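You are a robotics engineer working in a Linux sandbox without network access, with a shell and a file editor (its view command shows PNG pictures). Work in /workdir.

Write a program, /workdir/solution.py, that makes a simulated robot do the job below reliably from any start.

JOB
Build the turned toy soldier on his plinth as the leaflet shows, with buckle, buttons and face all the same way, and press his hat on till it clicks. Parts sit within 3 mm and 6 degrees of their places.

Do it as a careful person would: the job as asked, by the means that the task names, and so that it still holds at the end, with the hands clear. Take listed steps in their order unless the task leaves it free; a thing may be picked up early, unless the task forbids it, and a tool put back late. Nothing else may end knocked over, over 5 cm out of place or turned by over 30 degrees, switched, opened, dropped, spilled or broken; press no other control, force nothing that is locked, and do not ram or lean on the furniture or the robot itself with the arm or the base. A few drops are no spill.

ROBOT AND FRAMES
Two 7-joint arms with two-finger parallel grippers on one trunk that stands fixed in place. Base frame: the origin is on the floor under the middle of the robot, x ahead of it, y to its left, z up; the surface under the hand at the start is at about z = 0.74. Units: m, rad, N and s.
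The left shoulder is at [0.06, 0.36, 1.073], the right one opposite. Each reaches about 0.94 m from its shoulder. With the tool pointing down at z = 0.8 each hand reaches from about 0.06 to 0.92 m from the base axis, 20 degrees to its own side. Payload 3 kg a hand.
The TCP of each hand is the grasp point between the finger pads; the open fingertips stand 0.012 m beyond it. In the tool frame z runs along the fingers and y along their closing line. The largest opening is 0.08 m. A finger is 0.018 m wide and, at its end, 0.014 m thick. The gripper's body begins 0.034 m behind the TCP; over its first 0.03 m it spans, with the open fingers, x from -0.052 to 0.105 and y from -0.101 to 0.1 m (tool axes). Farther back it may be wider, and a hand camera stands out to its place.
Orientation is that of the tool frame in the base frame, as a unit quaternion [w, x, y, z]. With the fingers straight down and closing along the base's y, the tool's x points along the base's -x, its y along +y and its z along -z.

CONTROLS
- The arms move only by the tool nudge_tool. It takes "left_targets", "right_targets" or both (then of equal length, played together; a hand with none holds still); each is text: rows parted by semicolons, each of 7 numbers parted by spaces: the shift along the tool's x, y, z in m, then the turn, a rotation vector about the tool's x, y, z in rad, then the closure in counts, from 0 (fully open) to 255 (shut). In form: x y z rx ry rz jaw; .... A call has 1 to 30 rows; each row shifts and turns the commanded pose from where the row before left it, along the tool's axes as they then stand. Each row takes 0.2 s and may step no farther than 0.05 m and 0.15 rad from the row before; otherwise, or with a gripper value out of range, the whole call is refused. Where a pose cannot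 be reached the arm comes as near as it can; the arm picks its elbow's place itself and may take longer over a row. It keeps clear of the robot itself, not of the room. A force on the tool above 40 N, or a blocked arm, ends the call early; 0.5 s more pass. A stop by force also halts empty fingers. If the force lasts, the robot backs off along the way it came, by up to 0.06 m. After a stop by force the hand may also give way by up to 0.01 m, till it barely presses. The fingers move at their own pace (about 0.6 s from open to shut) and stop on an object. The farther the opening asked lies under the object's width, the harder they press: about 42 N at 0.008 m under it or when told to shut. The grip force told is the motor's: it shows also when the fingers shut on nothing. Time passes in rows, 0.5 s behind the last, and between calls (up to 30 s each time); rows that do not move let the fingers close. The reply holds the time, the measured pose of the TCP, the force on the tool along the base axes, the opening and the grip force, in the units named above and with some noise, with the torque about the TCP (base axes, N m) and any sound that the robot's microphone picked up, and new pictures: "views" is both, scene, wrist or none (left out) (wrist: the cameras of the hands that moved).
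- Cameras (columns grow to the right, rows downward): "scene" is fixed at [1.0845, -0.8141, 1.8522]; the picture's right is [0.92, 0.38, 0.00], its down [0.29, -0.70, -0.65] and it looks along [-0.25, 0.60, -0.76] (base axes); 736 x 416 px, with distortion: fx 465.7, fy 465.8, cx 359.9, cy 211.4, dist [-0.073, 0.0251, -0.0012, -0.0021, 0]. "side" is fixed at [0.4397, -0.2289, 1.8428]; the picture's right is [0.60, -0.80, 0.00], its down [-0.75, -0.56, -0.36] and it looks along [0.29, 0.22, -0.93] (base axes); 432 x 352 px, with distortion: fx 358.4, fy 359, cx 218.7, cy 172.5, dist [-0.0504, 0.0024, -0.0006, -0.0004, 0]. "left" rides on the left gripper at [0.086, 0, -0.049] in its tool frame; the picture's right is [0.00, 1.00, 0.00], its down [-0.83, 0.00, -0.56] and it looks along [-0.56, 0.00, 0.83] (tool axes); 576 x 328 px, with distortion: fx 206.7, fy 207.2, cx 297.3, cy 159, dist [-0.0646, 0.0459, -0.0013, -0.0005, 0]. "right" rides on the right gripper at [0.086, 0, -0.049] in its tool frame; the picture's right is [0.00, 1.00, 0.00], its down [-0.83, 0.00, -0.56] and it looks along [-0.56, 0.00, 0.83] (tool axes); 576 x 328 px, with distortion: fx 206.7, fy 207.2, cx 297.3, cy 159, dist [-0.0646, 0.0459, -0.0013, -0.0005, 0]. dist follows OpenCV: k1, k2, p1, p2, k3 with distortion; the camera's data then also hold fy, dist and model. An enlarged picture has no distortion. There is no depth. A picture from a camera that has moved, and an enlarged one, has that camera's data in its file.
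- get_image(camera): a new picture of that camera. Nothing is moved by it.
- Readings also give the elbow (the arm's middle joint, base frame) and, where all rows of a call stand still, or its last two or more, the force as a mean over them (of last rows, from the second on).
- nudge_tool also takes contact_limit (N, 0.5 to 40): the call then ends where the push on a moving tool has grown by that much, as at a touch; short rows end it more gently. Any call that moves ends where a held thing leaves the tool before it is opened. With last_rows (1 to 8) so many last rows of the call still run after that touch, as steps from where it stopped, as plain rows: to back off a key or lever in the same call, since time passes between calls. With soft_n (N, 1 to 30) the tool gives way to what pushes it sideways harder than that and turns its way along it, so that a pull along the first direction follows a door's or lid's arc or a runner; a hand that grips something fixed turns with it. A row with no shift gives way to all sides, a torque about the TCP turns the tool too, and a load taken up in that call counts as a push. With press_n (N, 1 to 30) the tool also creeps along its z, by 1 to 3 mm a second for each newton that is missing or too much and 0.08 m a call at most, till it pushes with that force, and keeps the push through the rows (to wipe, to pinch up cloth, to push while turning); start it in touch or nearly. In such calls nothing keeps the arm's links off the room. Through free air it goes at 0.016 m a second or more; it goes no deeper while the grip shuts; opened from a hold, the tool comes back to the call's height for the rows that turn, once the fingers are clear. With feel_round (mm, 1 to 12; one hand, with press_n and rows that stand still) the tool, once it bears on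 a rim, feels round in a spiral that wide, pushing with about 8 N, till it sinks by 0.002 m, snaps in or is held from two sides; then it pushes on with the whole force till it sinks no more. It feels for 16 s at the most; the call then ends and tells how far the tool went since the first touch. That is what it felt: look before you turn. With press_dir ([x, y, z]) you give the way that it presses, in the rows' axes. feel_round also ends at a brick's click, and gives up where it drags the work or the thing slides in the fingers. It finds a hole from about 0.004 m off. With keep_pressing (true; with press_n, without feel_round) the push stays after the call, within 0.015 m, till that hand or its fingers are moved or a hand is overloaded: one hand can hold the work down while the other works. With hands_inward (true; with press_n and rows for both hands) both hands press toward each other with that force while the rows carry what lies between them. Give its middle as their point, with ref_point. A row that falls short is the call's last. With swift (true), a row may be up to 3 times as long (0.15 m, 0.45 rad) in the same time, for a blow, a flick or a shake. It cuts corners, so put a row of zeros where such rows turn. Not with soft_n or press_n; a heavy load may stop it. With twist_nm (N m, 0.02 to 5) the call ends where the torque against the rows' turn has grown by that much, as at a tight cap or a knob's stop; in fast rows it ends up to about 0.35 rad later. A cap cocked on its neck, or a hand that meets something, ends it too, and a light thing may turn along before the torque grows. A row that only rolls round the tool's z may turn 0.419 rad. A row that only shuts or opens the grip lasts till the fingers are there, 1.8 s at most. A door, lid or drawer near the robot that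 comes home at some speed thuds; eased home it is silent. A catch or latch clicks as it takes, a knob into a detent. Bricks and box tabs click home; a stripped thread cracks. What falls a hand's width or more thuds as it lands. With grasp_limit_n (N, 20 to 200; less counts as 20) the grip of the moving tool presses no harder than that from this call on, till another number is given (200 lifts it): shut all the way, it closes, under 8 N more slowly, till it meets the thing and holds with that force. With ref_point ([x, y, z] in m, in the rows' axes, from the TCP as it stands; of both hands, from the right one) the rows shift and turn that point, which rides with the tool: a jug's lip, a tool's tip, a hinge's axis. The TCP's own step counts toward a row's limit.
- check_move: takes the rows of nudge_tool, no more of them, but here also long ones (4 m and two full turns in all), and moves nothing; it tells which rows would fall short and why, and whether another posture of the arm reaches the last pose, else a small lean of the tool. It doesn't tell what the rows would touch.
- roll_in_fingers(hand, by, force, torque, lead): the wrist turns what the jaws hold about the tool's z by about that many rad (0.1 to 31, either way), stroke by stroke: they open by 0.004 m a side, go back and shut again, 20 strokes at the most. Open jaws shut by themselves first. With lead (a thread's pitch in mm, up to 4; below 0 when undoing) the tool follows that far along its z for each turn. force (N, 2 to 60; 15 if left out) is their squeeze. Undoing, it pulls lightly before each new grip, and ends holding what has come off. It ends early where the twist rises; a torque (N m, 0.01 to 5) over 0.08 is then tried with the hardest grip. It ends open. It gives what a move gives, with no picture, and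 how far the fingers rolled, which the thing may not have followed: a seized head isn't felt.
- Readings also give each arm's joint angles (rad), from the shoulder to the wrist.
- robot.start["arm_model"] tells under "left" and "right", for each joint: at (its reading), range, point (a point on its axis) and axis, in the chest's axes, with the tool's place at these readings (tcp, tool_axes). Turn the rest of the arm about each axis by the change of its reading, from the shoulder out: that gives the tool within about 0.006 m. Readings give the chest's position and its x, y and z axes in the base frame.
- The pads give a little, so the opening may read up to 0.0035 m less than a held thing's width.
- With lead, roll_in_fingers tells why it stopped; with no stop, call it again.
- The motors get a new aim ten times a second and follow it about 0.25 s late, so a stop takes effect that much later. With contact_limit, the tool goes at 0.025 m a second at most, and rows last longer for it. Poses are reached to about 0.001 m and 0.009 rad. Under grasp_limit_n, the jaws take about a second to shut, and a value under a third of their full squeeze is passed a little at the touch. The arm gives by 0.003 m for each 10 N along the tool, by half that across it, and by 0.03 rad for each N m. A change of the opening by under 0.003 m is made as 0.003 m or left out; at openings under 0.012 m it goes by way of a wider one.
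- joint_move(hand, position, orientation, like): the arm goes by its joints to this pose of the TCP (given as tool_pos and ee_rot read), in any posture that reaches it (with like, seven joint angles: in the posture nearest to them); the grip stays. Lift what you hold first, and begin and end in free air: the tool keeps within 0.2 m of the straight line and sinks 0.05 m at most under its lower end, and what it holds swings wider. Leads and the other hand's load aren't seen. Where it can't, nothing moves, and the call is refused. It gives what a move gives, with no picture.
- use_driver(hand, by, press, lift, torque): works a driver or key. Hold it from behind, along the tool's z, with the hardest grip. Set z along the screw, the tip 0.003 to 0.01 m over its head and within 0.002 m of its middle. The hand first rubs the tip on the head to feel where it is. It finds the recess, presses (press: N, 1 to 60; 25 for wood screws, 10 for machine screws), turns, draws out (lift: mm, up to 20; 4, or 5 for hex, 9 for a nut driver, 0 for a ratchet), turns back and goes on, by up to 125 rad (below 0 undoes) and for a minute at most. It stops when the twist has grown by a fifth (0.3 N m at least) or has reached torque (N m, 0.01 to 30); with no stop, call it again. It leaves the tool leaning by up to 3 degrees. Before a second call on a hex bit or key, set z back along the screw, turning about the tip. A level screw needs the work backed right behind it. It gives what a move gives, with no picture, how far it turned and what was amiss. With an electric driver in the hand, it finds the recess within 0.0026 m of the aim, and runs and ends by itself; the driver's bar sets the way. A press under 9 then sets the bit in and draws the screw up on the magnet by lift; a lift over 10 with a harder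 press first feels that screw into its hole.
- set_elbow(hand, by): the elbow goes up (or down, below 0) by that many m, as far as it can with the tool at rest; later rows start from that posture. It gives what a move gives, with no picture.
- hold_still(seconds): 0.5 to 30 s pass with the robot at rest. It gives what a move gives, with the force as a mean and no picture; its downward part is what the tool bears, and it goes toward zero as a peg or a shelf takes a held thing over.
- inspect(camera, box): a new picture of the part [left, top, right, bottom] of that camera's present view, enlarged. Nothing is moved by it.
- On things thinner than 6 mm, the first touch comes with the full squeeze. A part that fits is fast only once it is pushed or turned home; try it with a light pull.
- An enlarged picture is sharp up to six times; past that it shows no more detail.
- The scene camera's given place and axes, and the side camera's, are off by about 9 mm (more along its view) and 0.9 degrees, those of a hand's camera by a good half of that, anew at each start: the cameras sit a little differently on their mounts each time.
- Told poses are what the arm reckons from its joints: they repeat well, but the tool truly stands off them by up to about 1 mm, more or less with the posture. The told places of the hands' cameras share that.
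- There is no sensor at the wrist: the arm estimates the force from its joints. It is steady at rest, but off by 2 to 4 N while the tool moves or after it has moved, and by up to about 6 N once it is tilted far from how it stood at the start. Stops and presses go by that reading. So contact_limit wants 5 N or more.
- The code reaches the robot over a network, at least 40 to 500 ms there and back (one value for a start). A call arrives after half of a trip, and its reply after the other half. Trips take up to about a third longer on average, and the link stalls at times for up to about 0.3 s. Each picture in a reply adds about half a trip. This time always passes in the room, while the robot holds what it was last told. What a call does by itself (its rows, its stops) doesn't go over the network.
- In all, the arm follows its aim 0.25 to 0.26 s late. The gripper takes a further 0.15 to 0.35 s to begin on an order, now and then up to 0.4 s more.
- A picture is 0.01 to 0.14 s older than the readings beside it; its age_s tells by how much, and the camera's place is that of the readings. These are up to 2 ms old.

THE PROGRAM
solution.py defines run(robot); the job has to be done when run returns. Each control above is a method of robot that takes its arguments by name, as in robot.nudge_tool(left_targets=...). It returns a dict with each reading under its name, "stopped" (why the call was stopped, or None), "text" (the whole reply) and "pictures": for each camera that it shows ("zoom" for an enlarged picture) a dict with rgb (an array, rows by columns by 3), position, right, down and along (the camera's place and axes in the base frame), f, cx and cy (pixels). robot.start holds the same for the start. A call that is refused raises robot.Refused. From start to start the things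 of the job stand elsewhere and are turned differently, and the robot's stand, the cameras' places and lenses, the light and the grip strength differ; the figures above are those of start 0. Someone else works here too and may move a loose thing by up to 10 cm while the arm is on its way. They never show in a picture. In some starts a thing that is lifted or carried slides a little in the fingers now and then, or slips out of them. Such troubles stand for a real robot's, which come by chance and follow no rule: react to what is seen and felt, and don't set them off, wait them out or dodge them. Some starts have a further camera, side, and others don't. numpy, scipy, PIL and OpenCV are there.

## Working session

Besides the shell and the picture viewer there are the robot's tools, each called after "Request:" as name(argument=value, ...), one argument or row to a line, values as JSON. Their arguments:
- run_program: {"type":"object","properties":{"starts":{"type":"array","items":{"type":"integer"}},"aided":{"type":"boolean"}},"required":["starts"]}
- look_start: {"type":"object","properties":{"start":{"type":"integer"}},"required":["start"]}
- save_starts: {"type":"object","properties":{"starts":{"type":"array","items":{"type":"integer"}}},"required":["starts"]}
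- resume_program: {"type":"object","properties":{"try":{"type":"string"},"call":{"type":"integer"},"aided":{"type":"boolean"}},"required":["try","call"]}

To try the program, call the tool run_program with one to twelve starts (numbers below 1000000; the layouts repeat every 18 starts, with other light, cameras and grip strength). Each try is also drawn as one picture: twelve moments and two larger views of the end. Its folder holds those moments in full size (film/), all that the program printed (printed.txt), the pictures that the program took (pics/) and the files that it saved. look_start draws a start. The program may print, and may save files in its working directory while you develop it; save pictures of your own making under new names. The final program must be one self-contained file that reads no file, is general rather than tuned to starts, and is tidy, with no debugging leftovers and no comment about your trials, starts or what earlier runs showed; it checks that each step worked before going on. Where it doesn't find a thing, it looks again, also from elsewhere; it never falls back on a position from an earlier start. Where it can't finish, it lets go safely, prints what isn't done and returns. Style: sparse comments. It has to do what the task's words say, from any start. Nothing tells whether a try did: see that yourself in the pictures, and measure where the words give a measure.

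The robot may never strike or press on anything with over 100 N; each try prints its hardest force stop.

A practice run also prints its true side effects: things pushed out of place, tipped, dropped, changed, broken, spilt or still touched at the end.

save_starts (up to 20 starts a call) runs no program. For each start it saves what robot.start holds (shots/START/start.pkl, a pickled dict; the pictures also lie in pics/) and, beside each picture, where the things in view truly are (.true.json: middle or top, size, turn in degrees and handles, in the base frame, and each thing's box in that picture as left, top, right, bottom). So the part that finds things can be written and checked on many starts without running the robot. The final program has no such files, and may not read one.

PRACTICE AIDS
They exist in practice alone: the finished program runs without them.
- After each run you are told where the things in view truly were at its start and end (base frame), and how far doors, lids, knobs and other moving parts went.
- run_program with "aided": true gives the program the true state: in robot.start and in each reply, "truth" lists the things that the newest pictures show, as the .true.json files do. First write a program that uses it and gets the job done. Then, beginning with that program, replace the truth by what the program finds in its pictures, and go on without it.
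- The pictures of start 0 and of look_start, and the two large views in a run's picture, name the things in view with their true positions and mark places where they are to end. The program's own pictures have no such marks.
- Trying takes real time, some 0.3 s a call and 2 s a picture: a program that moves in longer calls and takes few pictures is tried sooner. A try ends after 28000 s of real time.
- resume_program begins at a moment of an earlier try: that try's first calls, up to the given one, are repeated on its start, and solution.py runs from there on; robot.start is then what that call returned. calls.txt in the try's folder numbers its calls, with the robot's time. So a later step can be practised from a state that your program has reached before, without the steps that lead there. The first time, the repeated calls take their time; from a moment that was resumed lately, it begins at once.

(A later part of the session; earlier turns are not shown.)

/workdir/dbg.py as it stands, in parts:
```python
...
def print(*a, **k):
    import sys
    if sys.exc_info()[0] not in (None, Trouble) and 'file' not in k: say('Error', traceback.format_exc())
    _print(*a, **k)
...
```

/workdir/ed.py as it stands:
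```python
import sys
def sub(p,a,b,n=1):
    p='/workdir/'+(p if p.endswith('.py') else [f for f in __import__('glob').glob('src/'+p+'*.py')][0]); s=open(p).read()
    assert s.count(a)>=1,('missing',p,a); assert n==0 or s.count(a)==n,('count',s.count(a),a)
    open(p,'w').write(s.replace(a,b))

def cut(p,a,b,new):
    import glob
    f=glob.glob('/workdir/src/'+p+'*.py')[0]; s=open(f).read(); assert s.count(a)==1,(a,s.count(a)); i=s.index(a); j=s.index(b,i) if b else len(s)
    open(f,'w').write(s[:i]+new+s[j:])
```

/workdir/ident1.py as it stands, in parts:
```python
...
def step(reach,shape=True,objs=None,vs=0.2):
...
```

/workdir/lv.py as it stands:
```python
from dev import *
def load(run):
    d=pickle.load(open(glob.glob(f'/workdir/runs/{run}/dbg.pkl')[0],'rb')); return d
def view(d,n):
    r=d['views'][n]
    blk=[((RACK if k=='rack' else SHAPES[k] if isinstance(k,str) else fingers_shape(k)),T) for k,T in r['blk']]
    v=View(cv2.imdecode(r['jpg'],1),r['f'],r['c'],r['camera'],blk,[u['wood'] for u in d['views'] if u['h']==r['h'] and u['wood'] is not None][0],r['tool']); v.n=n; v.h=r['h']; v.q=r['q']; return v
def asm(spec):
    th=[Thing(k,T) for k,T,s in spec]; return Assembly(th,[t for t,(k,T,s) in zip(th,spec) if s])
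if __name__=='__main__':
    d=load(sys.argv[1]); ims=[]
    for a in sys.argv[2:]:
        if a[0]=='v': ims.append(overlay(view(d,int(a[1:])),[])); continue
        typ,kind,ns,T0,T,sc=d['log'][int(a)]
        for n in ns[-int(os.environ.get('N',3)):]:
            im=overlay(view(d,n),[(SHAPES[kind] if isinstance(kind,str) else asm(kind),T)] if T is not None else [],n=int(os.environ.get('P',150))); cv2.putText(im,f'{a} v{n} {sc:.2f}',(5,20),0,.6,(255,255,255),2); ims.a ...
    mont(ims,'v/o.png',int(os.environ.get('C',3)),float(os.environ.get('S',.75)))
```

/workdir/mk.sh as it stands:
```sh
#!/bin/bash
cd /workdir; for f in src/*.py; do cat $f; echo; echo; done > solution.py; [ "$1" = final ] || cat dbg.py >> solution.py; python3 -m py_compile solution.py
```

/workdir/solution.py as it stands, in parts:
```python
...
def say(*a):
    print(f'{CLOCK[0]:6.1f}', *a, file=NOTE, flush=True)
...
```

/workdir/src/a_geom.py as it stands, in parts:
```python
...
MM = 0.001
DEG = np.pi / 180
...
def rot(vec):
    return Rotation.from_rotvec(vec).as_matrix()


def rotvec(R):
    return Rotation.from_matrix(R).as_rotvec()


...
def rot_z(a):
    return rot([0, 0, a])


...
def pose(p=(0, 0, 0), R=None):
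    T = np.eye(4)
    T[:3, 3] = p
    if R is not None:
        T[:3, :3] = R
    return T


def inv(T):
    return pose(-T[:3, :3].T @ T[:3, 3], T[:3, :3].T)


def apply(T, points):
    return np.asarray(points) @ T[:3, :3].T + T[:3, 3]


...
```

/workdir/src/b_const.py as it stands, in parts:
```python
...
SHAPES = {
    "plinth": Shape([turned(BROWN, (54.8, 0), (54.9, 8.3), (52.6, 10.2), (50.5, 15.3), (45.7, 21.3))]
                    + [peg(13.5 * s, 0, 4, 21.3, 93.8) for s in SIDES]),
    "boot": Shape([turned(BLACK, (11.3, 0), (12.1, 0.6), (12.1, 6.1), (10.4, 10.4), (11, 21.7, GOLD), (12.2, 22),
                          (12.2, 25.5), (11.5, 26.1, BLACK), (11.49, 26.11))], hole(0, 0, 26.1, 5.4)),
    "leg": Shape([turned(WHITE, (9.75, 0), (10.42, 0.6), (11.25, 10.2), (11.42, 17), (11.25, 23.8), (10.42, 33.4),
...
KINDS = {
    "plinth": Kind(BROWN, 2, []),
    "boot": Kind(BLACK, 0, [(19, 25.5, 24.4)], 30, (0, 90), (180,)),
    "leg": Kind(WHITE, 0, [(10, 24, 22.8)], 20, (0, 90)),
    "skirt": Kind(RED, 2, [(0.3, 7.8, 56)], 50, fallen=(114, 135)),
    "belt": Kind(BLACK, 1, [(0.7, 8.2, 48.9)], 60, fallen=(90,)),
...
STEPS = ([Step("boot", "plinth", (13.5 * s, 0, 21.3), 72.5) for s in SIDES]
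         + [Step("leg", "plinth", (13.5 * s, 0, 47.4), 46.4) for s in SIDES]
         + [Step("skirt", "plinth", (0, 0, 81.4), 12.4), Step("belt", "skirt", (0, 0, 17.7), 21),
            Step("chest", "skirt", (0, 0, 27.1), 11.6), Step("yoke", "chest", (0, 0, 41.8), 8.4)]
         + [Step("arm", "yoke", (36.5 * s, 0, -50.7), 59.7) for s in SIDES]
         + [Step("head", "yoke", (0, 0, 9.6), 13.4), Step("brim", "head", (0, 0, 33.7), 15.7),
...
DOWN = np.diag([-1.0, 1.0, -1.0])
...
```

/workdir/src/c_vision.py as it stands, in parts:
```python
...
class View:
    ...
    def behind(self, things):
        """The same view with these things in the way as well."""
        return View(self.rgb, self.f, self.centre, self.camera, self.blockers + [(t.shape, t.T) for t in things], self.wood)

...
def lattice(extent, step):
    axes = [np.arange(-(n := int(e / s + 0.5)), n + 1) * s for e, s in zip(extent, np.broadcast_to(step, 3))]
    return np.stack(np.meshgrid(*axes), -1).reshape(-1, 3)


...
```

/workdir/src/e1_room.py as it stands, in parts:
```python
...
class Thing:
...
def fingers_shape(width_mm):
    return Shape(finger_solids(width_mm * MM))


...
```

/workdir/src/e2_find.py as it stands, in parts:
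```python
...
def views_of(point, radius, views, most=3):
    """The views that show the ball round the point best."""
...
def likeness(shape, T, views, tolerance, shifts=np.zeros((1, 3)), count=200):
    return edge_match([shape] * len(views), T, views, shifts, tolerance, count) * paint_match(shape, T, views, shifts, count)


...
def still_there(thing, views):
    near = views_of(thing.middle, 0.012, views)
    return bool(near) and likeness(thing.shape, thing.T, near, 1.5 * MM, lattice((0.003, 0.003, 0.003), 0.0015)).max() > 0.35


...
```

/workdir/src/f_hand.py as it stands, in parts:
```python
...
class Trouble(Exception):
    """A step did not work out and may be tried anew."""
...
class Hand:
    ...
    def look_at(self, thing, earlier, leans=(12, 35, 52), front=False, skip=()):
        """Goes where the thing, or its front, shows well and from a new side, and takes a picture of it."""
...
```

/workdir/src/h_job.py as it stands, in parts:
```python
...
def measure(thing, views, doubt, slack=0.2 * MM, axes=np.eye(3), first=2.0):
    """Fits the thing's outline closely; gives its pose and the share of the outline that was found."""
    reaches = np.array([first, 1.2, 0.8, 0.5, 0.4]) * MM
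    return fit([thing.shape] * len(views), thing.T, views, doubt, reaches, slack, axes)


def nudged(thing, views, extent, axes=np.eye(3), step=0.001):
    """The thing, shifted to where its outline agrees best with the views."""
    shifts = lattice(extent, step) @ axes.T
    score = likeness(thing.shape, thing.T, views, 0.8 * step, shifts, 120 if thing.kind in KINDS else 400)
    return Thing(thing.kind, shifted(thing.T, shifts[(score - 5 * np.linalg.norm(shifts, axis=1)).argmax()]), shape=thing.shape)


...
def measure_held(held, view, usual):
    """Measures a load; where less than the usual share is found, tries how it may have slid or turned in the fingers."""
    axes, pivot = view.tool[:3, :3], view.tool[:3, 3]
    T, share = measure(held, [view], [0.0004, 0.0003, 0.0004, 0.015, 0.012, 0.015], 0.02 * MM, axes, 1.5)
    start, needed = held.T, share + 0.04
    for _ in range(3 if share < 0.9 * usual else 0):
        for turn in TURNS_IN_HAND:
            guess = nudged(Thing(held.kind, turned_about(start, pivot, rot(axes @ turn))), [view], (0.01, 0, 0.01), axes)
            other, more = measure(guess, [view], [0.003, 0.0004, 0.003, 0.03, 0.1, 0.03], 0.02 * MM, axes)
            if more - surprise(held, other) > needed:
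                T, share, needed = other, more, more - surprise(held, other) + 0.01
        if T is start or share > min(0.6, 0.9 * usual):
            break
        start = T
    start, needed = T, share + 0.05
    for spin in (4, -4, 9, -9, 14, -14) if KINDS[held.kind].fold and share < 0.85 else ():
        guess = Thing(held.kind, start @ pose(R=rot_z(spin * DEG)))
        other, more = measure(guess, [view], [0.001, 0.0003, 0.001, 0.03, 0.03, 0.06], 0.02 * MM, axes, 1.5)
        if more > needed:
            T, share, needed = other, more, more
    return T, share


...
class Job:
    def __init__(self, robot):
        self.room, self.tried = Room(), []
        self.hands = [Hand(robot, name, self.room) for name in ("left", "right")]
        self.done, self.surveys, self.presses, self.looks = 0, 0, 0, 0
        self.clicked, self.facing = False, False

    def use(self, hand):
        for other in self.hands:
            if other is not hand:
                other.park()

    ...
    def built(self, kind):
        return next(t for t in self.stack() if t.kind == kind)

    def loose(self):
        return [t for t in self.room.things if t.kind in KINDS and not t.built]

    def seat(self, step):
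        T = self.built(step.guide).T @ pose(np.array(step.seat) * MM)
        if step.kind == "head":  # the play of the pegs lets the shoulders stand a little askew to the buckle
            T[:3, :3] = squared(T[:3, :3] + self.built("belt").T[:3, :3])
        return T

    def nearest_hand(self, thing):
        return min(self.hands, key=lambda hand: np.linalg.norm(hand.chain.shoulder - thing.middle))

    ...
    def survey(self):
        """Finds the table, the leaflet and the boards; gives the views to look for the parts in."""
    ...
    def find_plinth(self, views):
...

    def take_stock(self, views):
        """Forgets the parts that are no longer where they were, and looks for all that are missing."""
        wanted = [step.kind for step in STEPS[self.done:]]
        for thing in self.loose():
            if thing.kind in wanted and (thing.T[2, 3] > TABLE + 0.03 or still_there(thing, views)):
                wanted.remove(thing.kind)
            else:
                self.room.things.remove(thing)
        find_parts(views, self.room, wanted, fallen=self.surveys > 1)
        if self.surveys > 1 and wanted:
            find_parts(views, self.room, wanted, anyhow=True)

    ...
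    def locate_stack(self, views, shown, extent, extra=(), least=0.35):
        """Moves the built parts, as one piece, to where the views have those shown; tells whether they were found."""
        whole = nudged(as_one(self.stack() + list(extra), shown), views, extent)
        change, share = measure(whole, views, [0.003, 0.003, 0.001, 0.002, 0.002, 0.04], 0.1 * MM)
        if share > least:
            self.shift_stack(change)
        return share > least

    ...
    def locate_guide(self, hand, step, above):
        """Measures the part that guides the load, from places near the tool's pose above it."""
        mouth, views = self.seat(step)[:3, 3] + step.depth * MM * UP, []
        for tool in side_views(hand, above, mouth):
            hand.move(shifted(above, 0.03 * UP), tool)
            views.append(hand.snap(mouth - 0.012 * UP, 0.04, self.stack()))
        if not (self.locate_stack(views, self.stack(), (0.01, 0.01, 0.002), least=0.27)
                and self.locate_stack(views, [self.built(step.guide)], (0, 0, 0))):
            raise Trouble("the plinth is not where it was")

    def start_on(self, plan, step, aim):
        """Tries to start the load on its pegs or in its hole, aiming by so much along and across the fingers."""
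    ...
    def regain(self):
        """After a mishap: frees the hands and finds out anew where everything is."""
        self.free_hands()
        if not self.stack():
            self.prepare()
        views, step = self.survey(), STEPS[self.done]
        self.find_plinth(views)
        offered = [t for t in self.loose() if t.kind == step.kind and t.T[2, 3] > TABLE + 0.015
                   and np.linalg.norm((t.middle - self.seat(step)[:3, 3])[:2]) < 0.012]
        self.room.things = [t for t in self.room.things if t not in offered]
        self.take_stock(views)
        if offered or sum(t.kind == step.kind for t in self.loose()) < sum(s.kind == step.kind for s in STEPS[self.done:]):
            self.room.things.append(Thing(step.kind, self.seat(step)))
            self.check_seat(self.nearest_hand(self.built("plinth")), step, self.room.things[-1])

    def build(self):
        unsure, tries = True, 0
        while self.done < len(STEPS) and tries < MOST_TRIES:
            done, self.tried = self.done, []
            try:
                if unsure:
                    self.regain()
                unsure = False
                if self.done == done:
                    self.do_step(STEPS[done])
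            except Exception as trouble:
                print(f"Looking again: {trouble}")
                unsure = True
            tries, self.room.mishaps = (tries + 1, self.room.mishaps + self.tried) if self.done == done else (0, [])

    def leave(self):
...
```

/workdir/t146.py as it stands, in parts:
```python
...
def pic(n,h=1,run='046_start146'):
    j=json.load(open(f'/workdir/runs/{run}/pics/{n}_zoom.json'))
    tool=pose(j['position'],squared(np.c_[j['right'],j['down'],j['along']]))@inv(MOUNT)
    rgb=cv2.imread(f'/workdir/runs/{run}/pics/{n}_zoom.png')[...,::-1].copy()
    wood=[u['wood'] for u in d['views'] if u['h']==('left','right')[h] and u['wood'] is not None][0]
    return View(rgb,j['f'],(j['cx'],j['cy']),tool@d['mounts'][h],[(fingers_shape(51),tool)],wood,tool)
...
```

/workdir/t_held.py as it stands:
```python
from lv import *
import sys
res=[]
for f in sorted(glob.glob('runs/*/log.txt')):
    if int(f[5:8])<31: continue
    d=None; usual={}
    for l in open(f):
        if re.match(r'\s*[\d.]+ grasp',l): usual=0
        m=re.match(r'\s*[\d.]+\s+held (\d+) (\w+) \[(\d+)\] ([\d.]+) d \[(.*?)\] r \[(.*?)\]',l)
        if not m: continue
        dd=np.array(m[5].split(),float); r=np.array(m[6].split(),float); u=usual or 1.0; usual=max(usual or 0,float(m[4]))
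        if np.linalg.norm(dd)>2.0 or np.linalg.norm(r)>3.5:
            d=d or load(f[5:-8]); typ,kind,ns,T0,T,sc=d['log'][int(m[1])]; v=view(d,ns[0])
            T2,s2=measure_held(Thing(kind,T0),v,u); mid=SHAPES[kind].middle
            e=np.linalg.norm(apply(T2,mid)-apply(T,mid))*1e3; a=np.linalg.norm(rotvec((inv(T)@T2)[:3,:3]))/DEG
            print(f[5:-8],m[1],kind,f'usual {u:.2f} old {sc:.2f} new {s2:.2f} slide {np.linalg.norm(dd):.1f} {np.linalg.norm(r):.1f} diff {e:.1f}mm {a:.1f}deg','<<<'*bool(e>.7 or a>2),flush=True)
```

View /workdir/v/o.png

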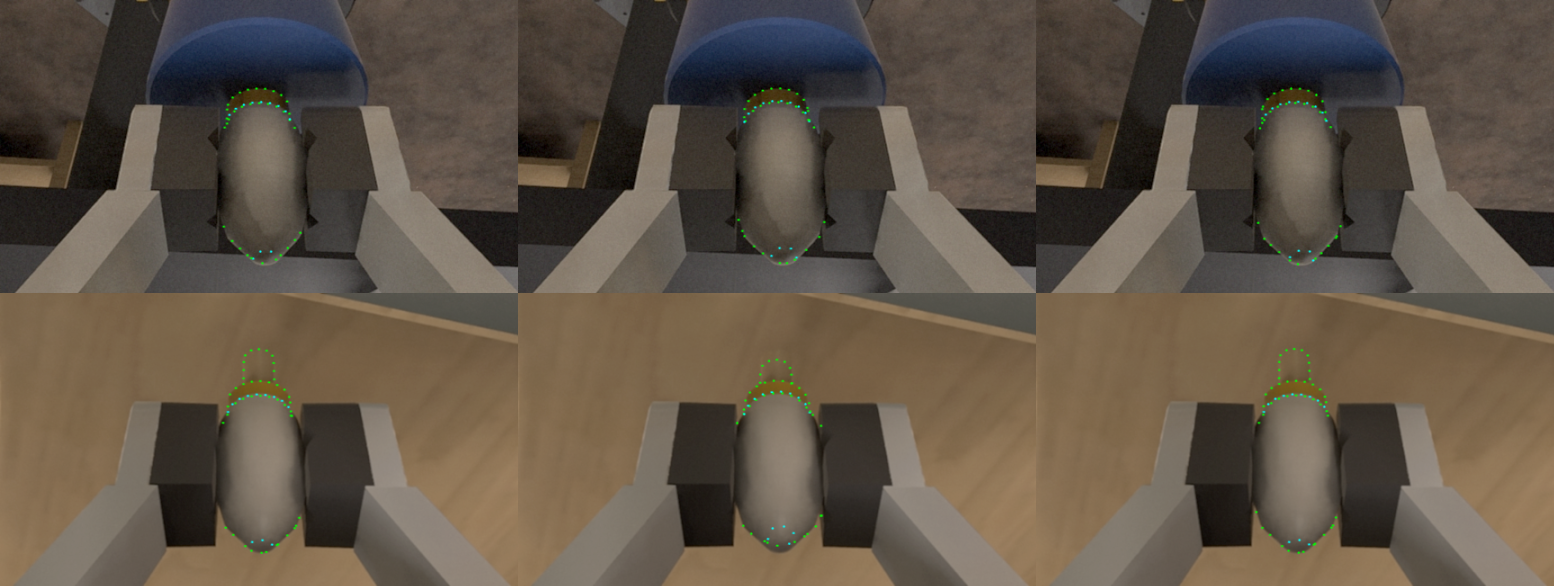

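```bash
cd /workdir; sed -i 's/start, needed = held.T, share + 0.04/start, needed = held.T, share + 0.06/' src/h_job.py
python3 - <<'E'
s=open('t_held.py').read()
s=s.replace("T2,s2=measure_held","s0=measure(Thing(kind,T0),[v],[0.0004, 0.0003, 0.0004, 0.015, 0.012, 0.015],0.02*MM,v.tool[:3,:3],1.5)[1]; T2,s2=measure_held").replace("usual {u:.2f}","usual {u:.2f} s0 {s0:.2f}")
s=s.replace("a=np.linalg.norm(rotvec((inv(T)@T2)[:3,:3]))/DEG","a=np.linalg.norm(rotvec((inv(T)@T2)[:3,:3])[:3 if KINDS[kind].fold else 2])/DEG")
open('t_held.py','w').write(s)
E
python3 t_held.py | sed 's/_start/_/'; cat > /tmp/a.py <<'E'
from t146 import *
v=pic(698)
th=nudged(Thing('brim',v.tool@pose((0,0,0.0095),DOWN)),[v],(0.004,0.002,0.004))
L=inv(v.tool)@measure(th,[v],[0.002]*3+[0.03]*3,0.02*MM)[0]
rng=np.random.default_rng(0); out=[]
for w in (50,51,52):
  for peg in (0,1):
    v=pic(710); v.blockers=[(fingers_shape(w),v.tool)]+[(SHAPES['head'],pose((0.7265,-0.0195,0.8999)))]*peg
    for k in range(5):
        L2=pose(rng.normal(0,.0003,3),rot(rng.normal(0,.008,3)))@L@pose(R=rot_z(rng.uniform(0,6)))
        T,s=measure_held(Thing('brim',v.tool@L2),v,0.75)
        out.append(apply(inv(v.tool)@T,SHAPES['brim'].middle)*1e3)
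print(np.min(out,0),np.max(out,0))
E
python3 - < /tmp/a.py
```

```text
031_90 19 boot usual 1.00 s0 0.26 old 0.92 new 0.93 slide 2.3 1.0 diff 0.0mm 0.2deg 
031_90 106 chest usual 0.87 s0 0.37 old 0.88 new 0.88 slide 3.8 3.6 diff 0.0mm 0.0deg 
031_91 162 head usual 0.69 s0 0.61 old 0.66 new 0.66 slide 0.4 12.4 diff 0.0mm 0.0deg 
031_91 214 plume usual 1.00 s0 0.66 old 0.73 new 0.66 slide 0.3 12.0 diff 0.1mm 0.1deg 
031_92 191 plume usual 1.00 s0 0.67 old 0.67 new 0.67 slide 0.8 5.1 diff 0.0mm 0.0deg 
031_95 108 yoke usual 0.90 s0 0.59 old 0.95 new 0.95 slide 2.5 0.4 diff 0.0mm 0.0deg 
031_95 199 plume usual 0.75 s0 0.66 old 0.74 new 0.74 slide 1.7 4.7 diff 0.0mm 0.0deg 
031_98 191 yoke usual 0.90 s0 0.33 old 0.93 new 0.93 slide 3.7 0.4 diff 0.0mm 0.0deg 
032_100 200 plume usual 0.71 s0 0.63 old 0.74 new 0.74 slide 1.0 3.7 diff 0.0mm 0.0deg 
032_101 132 arm usual 0.83 s0 0.51 old 0.67 new 0.67 slide 2.7 5.1 diff 0.0mm 0.0deg 
032_101 189 plume usual 0.73 s0 0.66 old 0.75 new 0.74 slide 3.9 6.3 diff 1.8mm 3.3deg <<<
032_102 131 arm usual 1.00 s0 0.67 old 0.83 new 0.83 slide 2.2 2.3 diff 0.0mm 0.0deg 
032_102 148 arm usual 0.76 s0 0.60 old 0.68 new 0.68 slide 1.0 4.9 diff 0.0mm 0.0deg 
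032_103 178 brim usual 1.00 s0 0.44 old 0.87 new 0.87 slide 3.2 0.6 diff 0.0mm 0.0deg 
032_103 220 plume usual 0.77 s0 0.68 old 0.74 new 0.68 slide 2.0 4.0 diff 2.0mm 4.0deg <<<
032_107 159 brim usual 1.00 s0 0.49 old 0.81 new 0.81 slide 3.8 1.2 diff 0.0mm 0.0deg 
032_107 193 plume usual 0.78 s0 0.70 old 0.76 new 0.70 slide 0.7 12.0 diff 0.8mm 2.1deg <<<
032_108 9 boot usual 0.96 s0 0.15 old 0.99 new 0.99 slide 3.0 6.5 diff 0.0mm 0.0deg 
033_111 122 arm usual 0.86 s0 0.49 old 0.89 new 0.89 slide 2.6 3.6 diff 0.0mm 0.0deg 
033_112 25 boot usual 0.94 s0 0.13 old 0.92 new 0.94 slide 2.7 2.7 diff 0.0mm 0.2deg 
033_112 197 plume usual 1.00 s0 0.76 old 0.76 new 0.76 slide 0.6 4.4 diff 0.0mm 0.0deg 
033_113 202 brim usual 1.00 s0 0.29 old 0.89 new 0.89 slide 2.1 5.6 diff 0.0mm 0.0deg 
033_114 19 boot usual 1.00 s0 0.61 old 0.83 new 0.84 slide 1.3 6.0 diff 0.0mm 0.2deg 
033_114 183 plume usual 1.00 s0 0.76 old 0.76 new 0.76 slide 0.9 4.1 diff 0.0mm 0.0deg 
033_115 22 boot usual 0.91 s0 0.19 old 0.94 new 0.94 slide 4.8 1.6 diff 0.0mm 0.0deg 
033_115 121 arm usual 0.75 s0 0.53 old 0.84 new 0.84 slide 2.3 6.6 diff 0.8mm 1.3deg <<<
033_116 223 plume usual 0.70 s0 0.60 old 0.74 new 0.74 slide 0.2 4.2 diff 0.0mm 0.0deg 
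033_117 75 belt usual 0.82 s0 0.23 old 0.87 new 0.87 slide 4.4 0.2 diff 0.0mm 0.0deg 
033_117 103 yoke usual 0.93 s0 0.18 old 0.95 new 0.95 slide 3.3 0.2 diff 0.0mm 0.0deg 
033_117 157 head usual 0.80 s0 0.12 old 0.82 new 0.82 slide 2.7 0.3 diff 0.0mm 0.0deg 
033_117 215 plume usual 0.65 s0 0.51 old 0.67 new 0.67 slide 4.0 6.4 diff 0.0mm 0.0deg 
038_8 129 arm usual 0.73 s0 0.59 old 0.66 new 0.59 slide 3.7 7.8 diff 3.7mm 7.8deg <<<
044_5036 111 yoke usual 0.86 s0 0.58 old 0.91 new 0.93 slide 2.3 0.3 diff 0.0mm 0.1deg 
044_5036 196 hat usual 0.81 s0 0.85 old 0.85 new 0.85 slide 2.0 0.4 diff 0.0mm 0.0deg 
044_5045 23 boot usual 0.88 s0 0.17 old 0.98 new 0.98 slide 5.5 8.8 diff 0.0mm 0.0deg 
044_5045 152 arm usual 0.79 s0 0.60 old 0.68 new 0.68 slide 3.6 0.2 diff 0.0mm 0.0deg 
044_5045 205 plume usual 1.00 s0 0.51 old 0.58 new 0.51 slide 7.2 13.0 diff 7.1mm 13.0deg <<<
044_5050 6 boot usual 1.00 s0 0.15 old 0.97 new 0.97 slide 3.1 10.2 diff 0.0mm 0.0deg 
044_5050 108 yoke usual 0.73 s0 0.14 old 0.80 new 0.80 slide 2.7 0.5 diff 0.0mm 0.0deg 
044_5050 164 brim usual 1.00 s0 0.18 old 0.86 new 0.86 slide 2.5 0.4 diff 0.0mm 0.0deg 
044_5075 22 boot usual 0.73 s0 0.17 old 0.71 new 0.71 slide 2.1 0.3 diff 0.0mm 0.0deg 
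044_5075 76 belt usual 0.70 s0 0.12 old 0.79 new 0.79 slide 3.2 3.3 diff 0.0mm 0.0deg 
044_5075 137 arm usual 0.85 s0 0.49 old 0.67 new 0.67 slide 3.8 1.9 diff 0.0mm 0.0deg 
044_5075 192 plume usual 1.00 s0 0.32 old 0.72 new 0.72 slide 0.9 8.5 diff 0.0mm 0.0deg 
044_5088 172 brim usual 1.00 s0 0.30 old 0.86 new 0.87 slide 4.9 4.9 diff 0.0mm 0.0deg 
044_5088 206 plume usual 0.72 s0 0.60 old 0.78 new 0.78 slide 2.9 6.6 diff 0.0mm 0.0deg 
044_5094 9 boot usual 0.74 s0 0.63 old 0.78 new 0.78 slide 2.6 2.2 diff 0.0mm 0.0deg 
[-0.63 -0.07 10.36] [-0.22  0.09 10.64]
```

```bash
cd /workdir; grep -n -B9 -A12 "held 129 arm" runs/038_start8/log.txt | cut -c1-170
cat > /tmp/e.py <<'E'
from ed import *
sub('h_job','''        self.clicked, self.facing = False, False
''','''        self.clicked, self.facing, self.doubtful = False, False, False
''')
sub('h_job','''    def take_stock(self, views):
''','''    def check_stack(self):
        """Looks at the built parts from the top down, and forgets those that have come off."""
        hand, stack = self.nearest_hand(self.built("plinth")), self.stack()
        self.use(hand)
        for done in range(self.done, -1, -1):
            part, views = stack[done], []
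            for _ in range(2):
                views.append(hand.look_at(part, views, (45, 58), skip=stack))
                seen = [view.behind(stack[:done]) for view in views]
                if still_there(nudged(part, seen, (0.006, 0.006, 0)), seen):
                    self.room.things = [t for t in self.room.things if t not in stack[done + 1:]]
                    self.done = done
                    return
        raise Trouble("the plinth is not to be seen")

    def take_stock(self, views):
''')
sub('h_job','''                and self.locate_stack(views, [self.built(step.guide)], (0, 0, 0))):
            raise Trouble("the plinth is not where it was")
''','''                and self.locate_stack(views, [self.built(step.guide)], (0, 0, 0))):
            self.doubtful = True
            raise Trouble(f"the {step.guide} is not where it was")
''')
sub('h_job','''        views, step = self.survey(), STEPS[self.done]
        self.find_plinth(views)
''','''        views = self.survey()
        self.find_plinth(views)
        if self.doubtful:
            self.check_stack()
        step, self.doubtful = STEPS[self.done], False
''')
sub('h_job','''        unsure, tries = True, 0
''','''        unsure, tries, furthest = True, 0, 0
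''')
sub('h_job','''            tries, self.room.mishaps = (tries + 1, self.room.mishaps + self.tried) if self.done == done else (0, [])
''','''            tries, self.room.mishaps = (0, []) if self.done > furthest else (tries + 1, self.room.mishaps + self.tried)
            furthest = max(furthest, self.done)
''')
E
python3 - < /tmp/e.py; ./mk.sh; echo ok
```

```text
397- 835.0 locate_guide arm
398- 842.0   measure 126 soldier [131, 132] 0.66 d [-0.3 -0.1  0.9] r [0.  0.1 0.1]
399- 842.0   measure 127 soldier [131, 132] 0.96 d [ 0.   0.1 -0.2] r [-0. -0.  0.]
400- 847.1   held 128 arm [133] 0.70 d [-0.1 -0.   0.1] r [-0.  -0.1  0.1]
401- 847.1 start_on arm
402- 849.1   homed [ 0.1 -0.4  0.1] F [-0.5 -1.  -0.5]
403- 851.6   glide {'step': 0.001, 'contact_limit': 6} tcp [688.   13.  960.3] miss d [-0.1 -1.   0.6] r [-0.5 -0.  -0.1] F [-1.6 -1.8 -0.6] w 19.5
404- 851.6 push_home arm
405- 856.7   glide {'step': 0.002, 'contact_limit': 8} tcp [687.5  14.  917.6] miss d [-0.6 -0.   0.5] r [-0.5 -0.  -0.1] F [-2.6 -0.2  0.3] w 19.5
406: 857.9   held 129 arm [134] 0.66 d [ 3.2 -0.   1.9] r [0.1 7.8 0.1]
407- 857.9   seat error arm 3.6 14.1 7.4
408- 857.9 let_go
409- 862.1   open 28 -> 27.6
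410- 865.0 check_seat arm arm
411- 866.4   route 2 0.1s False [[707.0, -30.0, 934.0], [684.0, -291.0, 878.0], [673.0, 8.0, 957.0]]
412- 872.4   measure 130 soldier [135, 136] 0.75 d [ 0.2  2.  -0.6] r [ 0.  -0.1 -0.7]
413- 872.4   measure 131 arm [135] 0.83 d [ 0.3  0.4 -0.1] r [ 0.1  0.1 -0.6]
414- 872.4   seat error arm 0.7 0.9 0.1
415- 872.4 do_step arm
416- 872.4 study arm
417- 877.8   pin 132 arm [137] 0.80 [ 666.9 -514.4  747.9] tilt 86.0 yaw -101.2
418- 885.7   pin 133 arm [137, 138] 0.78 [ 666.3 -514.3  748.8] tilt 85.6 yaw -100.9
ok
```

```bash
cd /workdir; cat > t_there.py <<'E'
from lv import *
rng=np.random.default_rng(0); pos={}; neg={}
def score(part,seen):
    th=nudged(part,seen,(0.006,0.006,0)); near=views_of(th.middle,0.012,seen)
    return likeness(th.shape,th.T,near,1.5*MM,lattice((0.003,)*3,0.0015)).max() if near else -1
for f in sorted(glob.glob('runs/044*/log.txt')+glob.glob('runs/038*/log.txt')):
    d=load(f[5:-8]); stack=[Thing(k,T,built=True) for k,T,b,_ in d['things'] if b]
    if len(stack)!=15: continue
    L=open(f).read().splitlines(); done=0; 
    for i,l in enumerate(L):
        if ' check_seat ' in l:
            kind=l.split()[2]
            m=[re.match(r'\s*[\d.]+\s+measure (\d+) '+kind+r' \[(\d+)\] ([\d.]+)',x) for x in L[i:i+6]]; m=[x for x in m if x]
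            if not m or float(m[0][3])<.45: continue
            T=d['log'][int(m[0][1])][4]; v=view(d,int(m[0][2]))
            k=min([j for j,t in enumerate(stack) if t.kind==kind],key=lambda j:np.linalg.norm(stack[j].T[:3,3]-T[:3,3]))
            if np.linalg.norm(stack[k].T[:3,3]-T[:3,3])>.006: continue
            off=pose(T[:3,3]-stack[k].T[:3,3]+rng.uniform(-1,1,3)*(.005,.005,.001))
            S=[Thing(t.kind,off@t.T) for t in stack]
            pos.setdefault(kind,[]).append(score(S[k],[v.behind(S[:k])]))
            if k<14: neg.setdefault(S[k+1].kind,[]).append(score(S[k+1],[v.behind(S[:k+1])]))
for k in pos: print(k,len(pos[k]),'present',np.sort(pos[k])[:4],'absent',np.sort(neg.get(k,[0]))[::-1][:4])
E
python3 t_there.py
```

```text
boot 24 present [-1. -1. -1. -1.] absent [0.16 0.03 0.03 0.02]
leg 24 present [-1. -1. -1. -1.] absent [0.14 0.12 0.11 0.07]
skirt 12 present [0.83 0.84 0.84 0.85] absent [-1 -1 -1 -1]
belt 12 present [0.74 0.77 0.79 0.81] absent [0.01 0.01 0.01 0.01]
chest 12 present [0.78 0.79 0.8  0.81] absent [0.13 0.07 0.07 0.06]
yoke 12 present [0.83 0.87 0.88 0.88] absent [0.11 0.09 0.09 0.07]
arm 24 present [-1. -1. -1. -1.] absent [-1 -1 -1 -1]
head 12 present [0.64 0.68 0.68 0.68] absent [0.07 0.07 0.06 0.06]
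brim 12 present [-1.  -1.  -1.   0.8] absent [0.06 0.05 0.03 0.03]
hat 12 present [0.93 0.93 0.94 0.95] absent [0.13 0.05 0.05 0.04]
plume 12 present [0.77 0.77 0.79 0.79] absent [0.49 0.39 0.25 0.2 ]
```

```bash
cd /workdir; python3 - <<'E'
s=open('t_there.py').read()
a=s.index('def score'); b=s.index('for f in')
s=s[:a]+"def score(part,seen): return likeness(part.shape,part.T,seen,1.5*MM,lattice((0.006,0.006,0.003),0.0015)).max()\n"+s[b:]
s=s.replace("glob.glob('runs/038*/log.txt')","glob.glob('runs/03[38]*/log.txt')")
open('t_there.py','w').write(s)
E
python3 t_there.py; cat > /tmp/e.py <<'E'
from ed import *
sub('h_job','''                if still_there(nudged(part, seen, (0.006, 0.006, 0)), seen):
''','''                if likeness(part.shape, part.T, seen, 1.5 * MM, lattice((0.006, 0.006, 0.003), 0.0015)).max() > 0.4:
''')
E
python3 - < /tmp/e.py
```

```text
boot 44 present [0.45 0.46 0.47 0.47] absent [0.16 0.1  0.09 0.08]
leg 44 present [0.28 0.3  0.32 0.36] absent [0.23 0.18 0.18 0.17]
skirt 22 present [0.81 0.82 0.84 0.85] absent [0.06 0.05 0.05 0.04]
belt 22 present [0.76 0.8  0.8  0.81] absent [0.04 0.04 0.02 0.01]
chest 22 present [0.77 0.78 0.79 0.79] absent [0.11 0.11 0.1  0.07]
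yoke 22 present [0.85 0.85 0.86 0.87] absent [0.12 0.12 0.11 0.11]
arm 44 present [0.73 0.73 0.74 0.75] absent [0.15 0.12 0.12 0.12]
head 22 present [0.65 0.68 0.68 0.69] absent [0.19 0.14 0.11 0.1 ]
brim 22 present [0.81 0.82 0.82 0.83] absent [0.08 0.06 0.06 0.06]
hat 22 present [0.93 0.93 0.94 0.94] absent [0.12 0.07 0.06 0.06]
plume 22 present [0.76 0.77 0.77 0.77] absent [0.44 0.24 0.24 0.21]
```

```bash
cd /workdir; sed -i 's/lattice((0.006, 0.006, 0.003), 0.0015)).max() > 0.4:/lattice((0.006, 0.006, 0.003), 0.0015)).max() > 0.25:/' src/h_job.py; ./mk.sh; cat >> solution.py <<'E'
_do = Job.do_step
def _fake(self, step, once=[]):
    if step.kind == 'head' and not once:
        once.append(1); say('FAKE head')
        head = next(t for t in self.loose() if t.kind == 'head')
        self.room.things.remove(head); self.room.things.append(Thing('head', self.seat(step), built=True, berth=0.0)); self.done += 1
        self.room.things.append(Thing('plinth', head.T)); self.room.things[-1].kind = 'ghost'; self.room.things[-1].shape = head.shape
        return
    return _do(self, step)
Job.do_step = _fake
_cs = Job.check_stack
def _cs2(self):
    self.room.things = [t for t in self.room.things if t.kind != 'ghost']
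    _cs(self); say('  STACK done', self.done)
Job.check_stack = _cs2
E
python3 -m py_compile solution.py && python3 -c "import solution"
```

```text
(no output)
```

Request:
run_program(
  starts=[146,143],
)

```text
start 146: the program ran to its end; ended at 1410 s after 944 calls; force stops 0; side effects: none; picture: runs/048_start146/film.png
truly, at the start (base frame, m): dowelled plinth middle [0.724, -0.02, 0.787], turned -90.0 degrees; boot middle [0.641, 0.154, 0.762], turned -63.0 degrees; trouser leg middle [0.767, 0.341, 0.766], turned 116.0 degrees; boot middle [0.637, 0.235, 0.762], turned 149.0 degrees; trouser leg middle [0.638, 0.421, 0.757], turned -114.0 degrees; coat skirt middle [0.727, 0.163, 0.768], turned -87.0 degrees; belt middle [0.758, 0.273, 0.753], turned -115.0 degrees; buttoned chest middle [0.904, 0.244, 0.765], turned -95.0 degrees; shoulder yoke middle [0.855, 0.354, 0.76], turned -163.0 degrees; arm middle [0.93, -0.306, 0.748], turned -122.0 degrees; arm middle [0.857, -0.184, 0.755], turned -167.0 degrees; painted head middle [0.611, -0.177, 0.774], turned -41.0 degrees; hat brim middle [0.665, -0.393, 0.759], turned -90.0 degrees; plume middle [0.753, -0.327, 0.768], turned 81.0 degrees; tall hat middle [0.777, -0.377, 0.766], turned -114.0 degrees; soldier body board middle [0.74, 0.253, 0.744], turned -90.0 degrees
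truly, at the end (base frame, m): dowelled plinth middle [0.723, -0.02, 0.787], turned -91.0 degrees; boot middle [0.723, -0.033, 0.775], turned -100.0 degrees; trouser leg middle [0.723, -0.033, 0.805], turned 127.0 degrees; boot middle [0.723, -0.006, 0.775], turned -165.0 degrees; trouser leg middle [0.723, -0.006, 0.805], turned 57.0 degrees; coat skirt middle [0.723, -0.02, 0.841], turned -91.0 degrees; belt middle [0.723, -0.02, 0.844], turned -91.0 degrees; buttoned chest middle [0.723, -0.02, 0.874], turned -91.0 degrees; shoulder yoke middle [0.723, -0.02, 0.902], turned -91.0 degrees; arm middle [0.723, 0.017, 0.876], turned 63.0 degrees; arm middle [0.722, -0.057, 0.876], turned -175.0 degrees; painted head middle [0.723, -0.02, 0.925], turned -92.0 degrees; hat brim middle [0.723, -0.02, 0.936], turned -103.0 degrees; plume middle [0.723, -0.02, 0.98], turned 79.0 degrees; tall hat middle [0.723, -0.02, 0.956], turned -74.0 degrees
Looking again: the part has slipped out of the fingers
Looking again: the part has slipped out of the fingers
Looking again: the head is not where it was
done 14 clock 1410 real 1655 cpu 234 views 250

start 143: the program ran to its end; ended at 1241 s after 862 calls; force stops 0; side effects: none; picture: runs/048_start143/film.png
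truly, at the start (base frame, m): dowelled plinth middle [0.715, 0.008, 0.787], turned 101.0 degrees; boot middle [0.58, 0.307, 0.753], turned 98.0 degrees; trouser leg middle [0.842, 0.505, 0.757], turned -32.0 degrees; boot middle [0.72, 0.445, 0.762], turned -128.0 degrees; trouser leg middle [0.828, 0.416, 0.766], turned -92.0 degrees; coat skirt middle [0.741, 0.294, 0.768], turned 55.0 degrees; belt middle [0.645, 0.497, 0.749], turned -152.0 degrees; buttoned chest middle [0.83, 0.246, 0.774], turned -141.0 degrees; shoulder yoke middle [0.861, 0.364, 0.76], turned 5.0 degrees; arm middle [0.809, -0.168, 0.758], turned -31.0 degrees; arm middle [0.819, -0.109, 0.758], turned -78.0 degrees; painted head middle [0.577, -0.328, 0.765], turned -128.0 degrees; hat brim middle [0.682, -0.321, 0.759], turned -88.0 degrees; plume middle [0.721, -0.256, 0.768], turned 166.0 degrees; tall hat middle [0.791, -0.357, 0.766], turned -117.0 degrees; soldier head board middle [0.754, -0.234, 0.758], turned -88.0 degrees
truly, at the end (base frame, m): dowelled plinth middle [0.716, 0.007, 0.787], turned 100.0 degrees; boot middle [0.718, -0.007, 0.775], turned 18.0 degrees; trouser leg middle [0.713, 0.02, 0.805], turned -165.0 degrees; boot middle [0.713, 0.02, 0.775], turned 20.0 degrees; trouser leg middle [0.718, -0.006, 0.805], turned -85.0 degrees; coat skirt middle [0.716, 0.006, 0.841], turned 100.0 degrees; belt middle [0.716, 0.007, 0.844], turned -80.0 degrees; buttoned chest middle [0.716, 0.007, 0.874], turned -80.0 degrees; shoulder yoke middle [0.717, 0.006, 0.902], turned -80.0 degrees; arm middle [0.711, 0.042, 0.876], turned 52.0 degrees; arm middle [0.724, -0.03, 0.876], turned -146.0 degrees; painted head middle [0.717, 0.006, 0.925], turned -81.0 degrees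; hat brim middle [0.717, 0.007, 0.936], turned -14.0 degrees; plume middle [0.717, 0.006, 0.98], turned -169.0 degrees; tall hat middle [0.717, 0.006, 0.956], turned -91.0 degrees
Looking again: the head is not where it was
Looking again: no head is to be seen
done 14 clock 1241 real 1345 cpu 213 views 230
```

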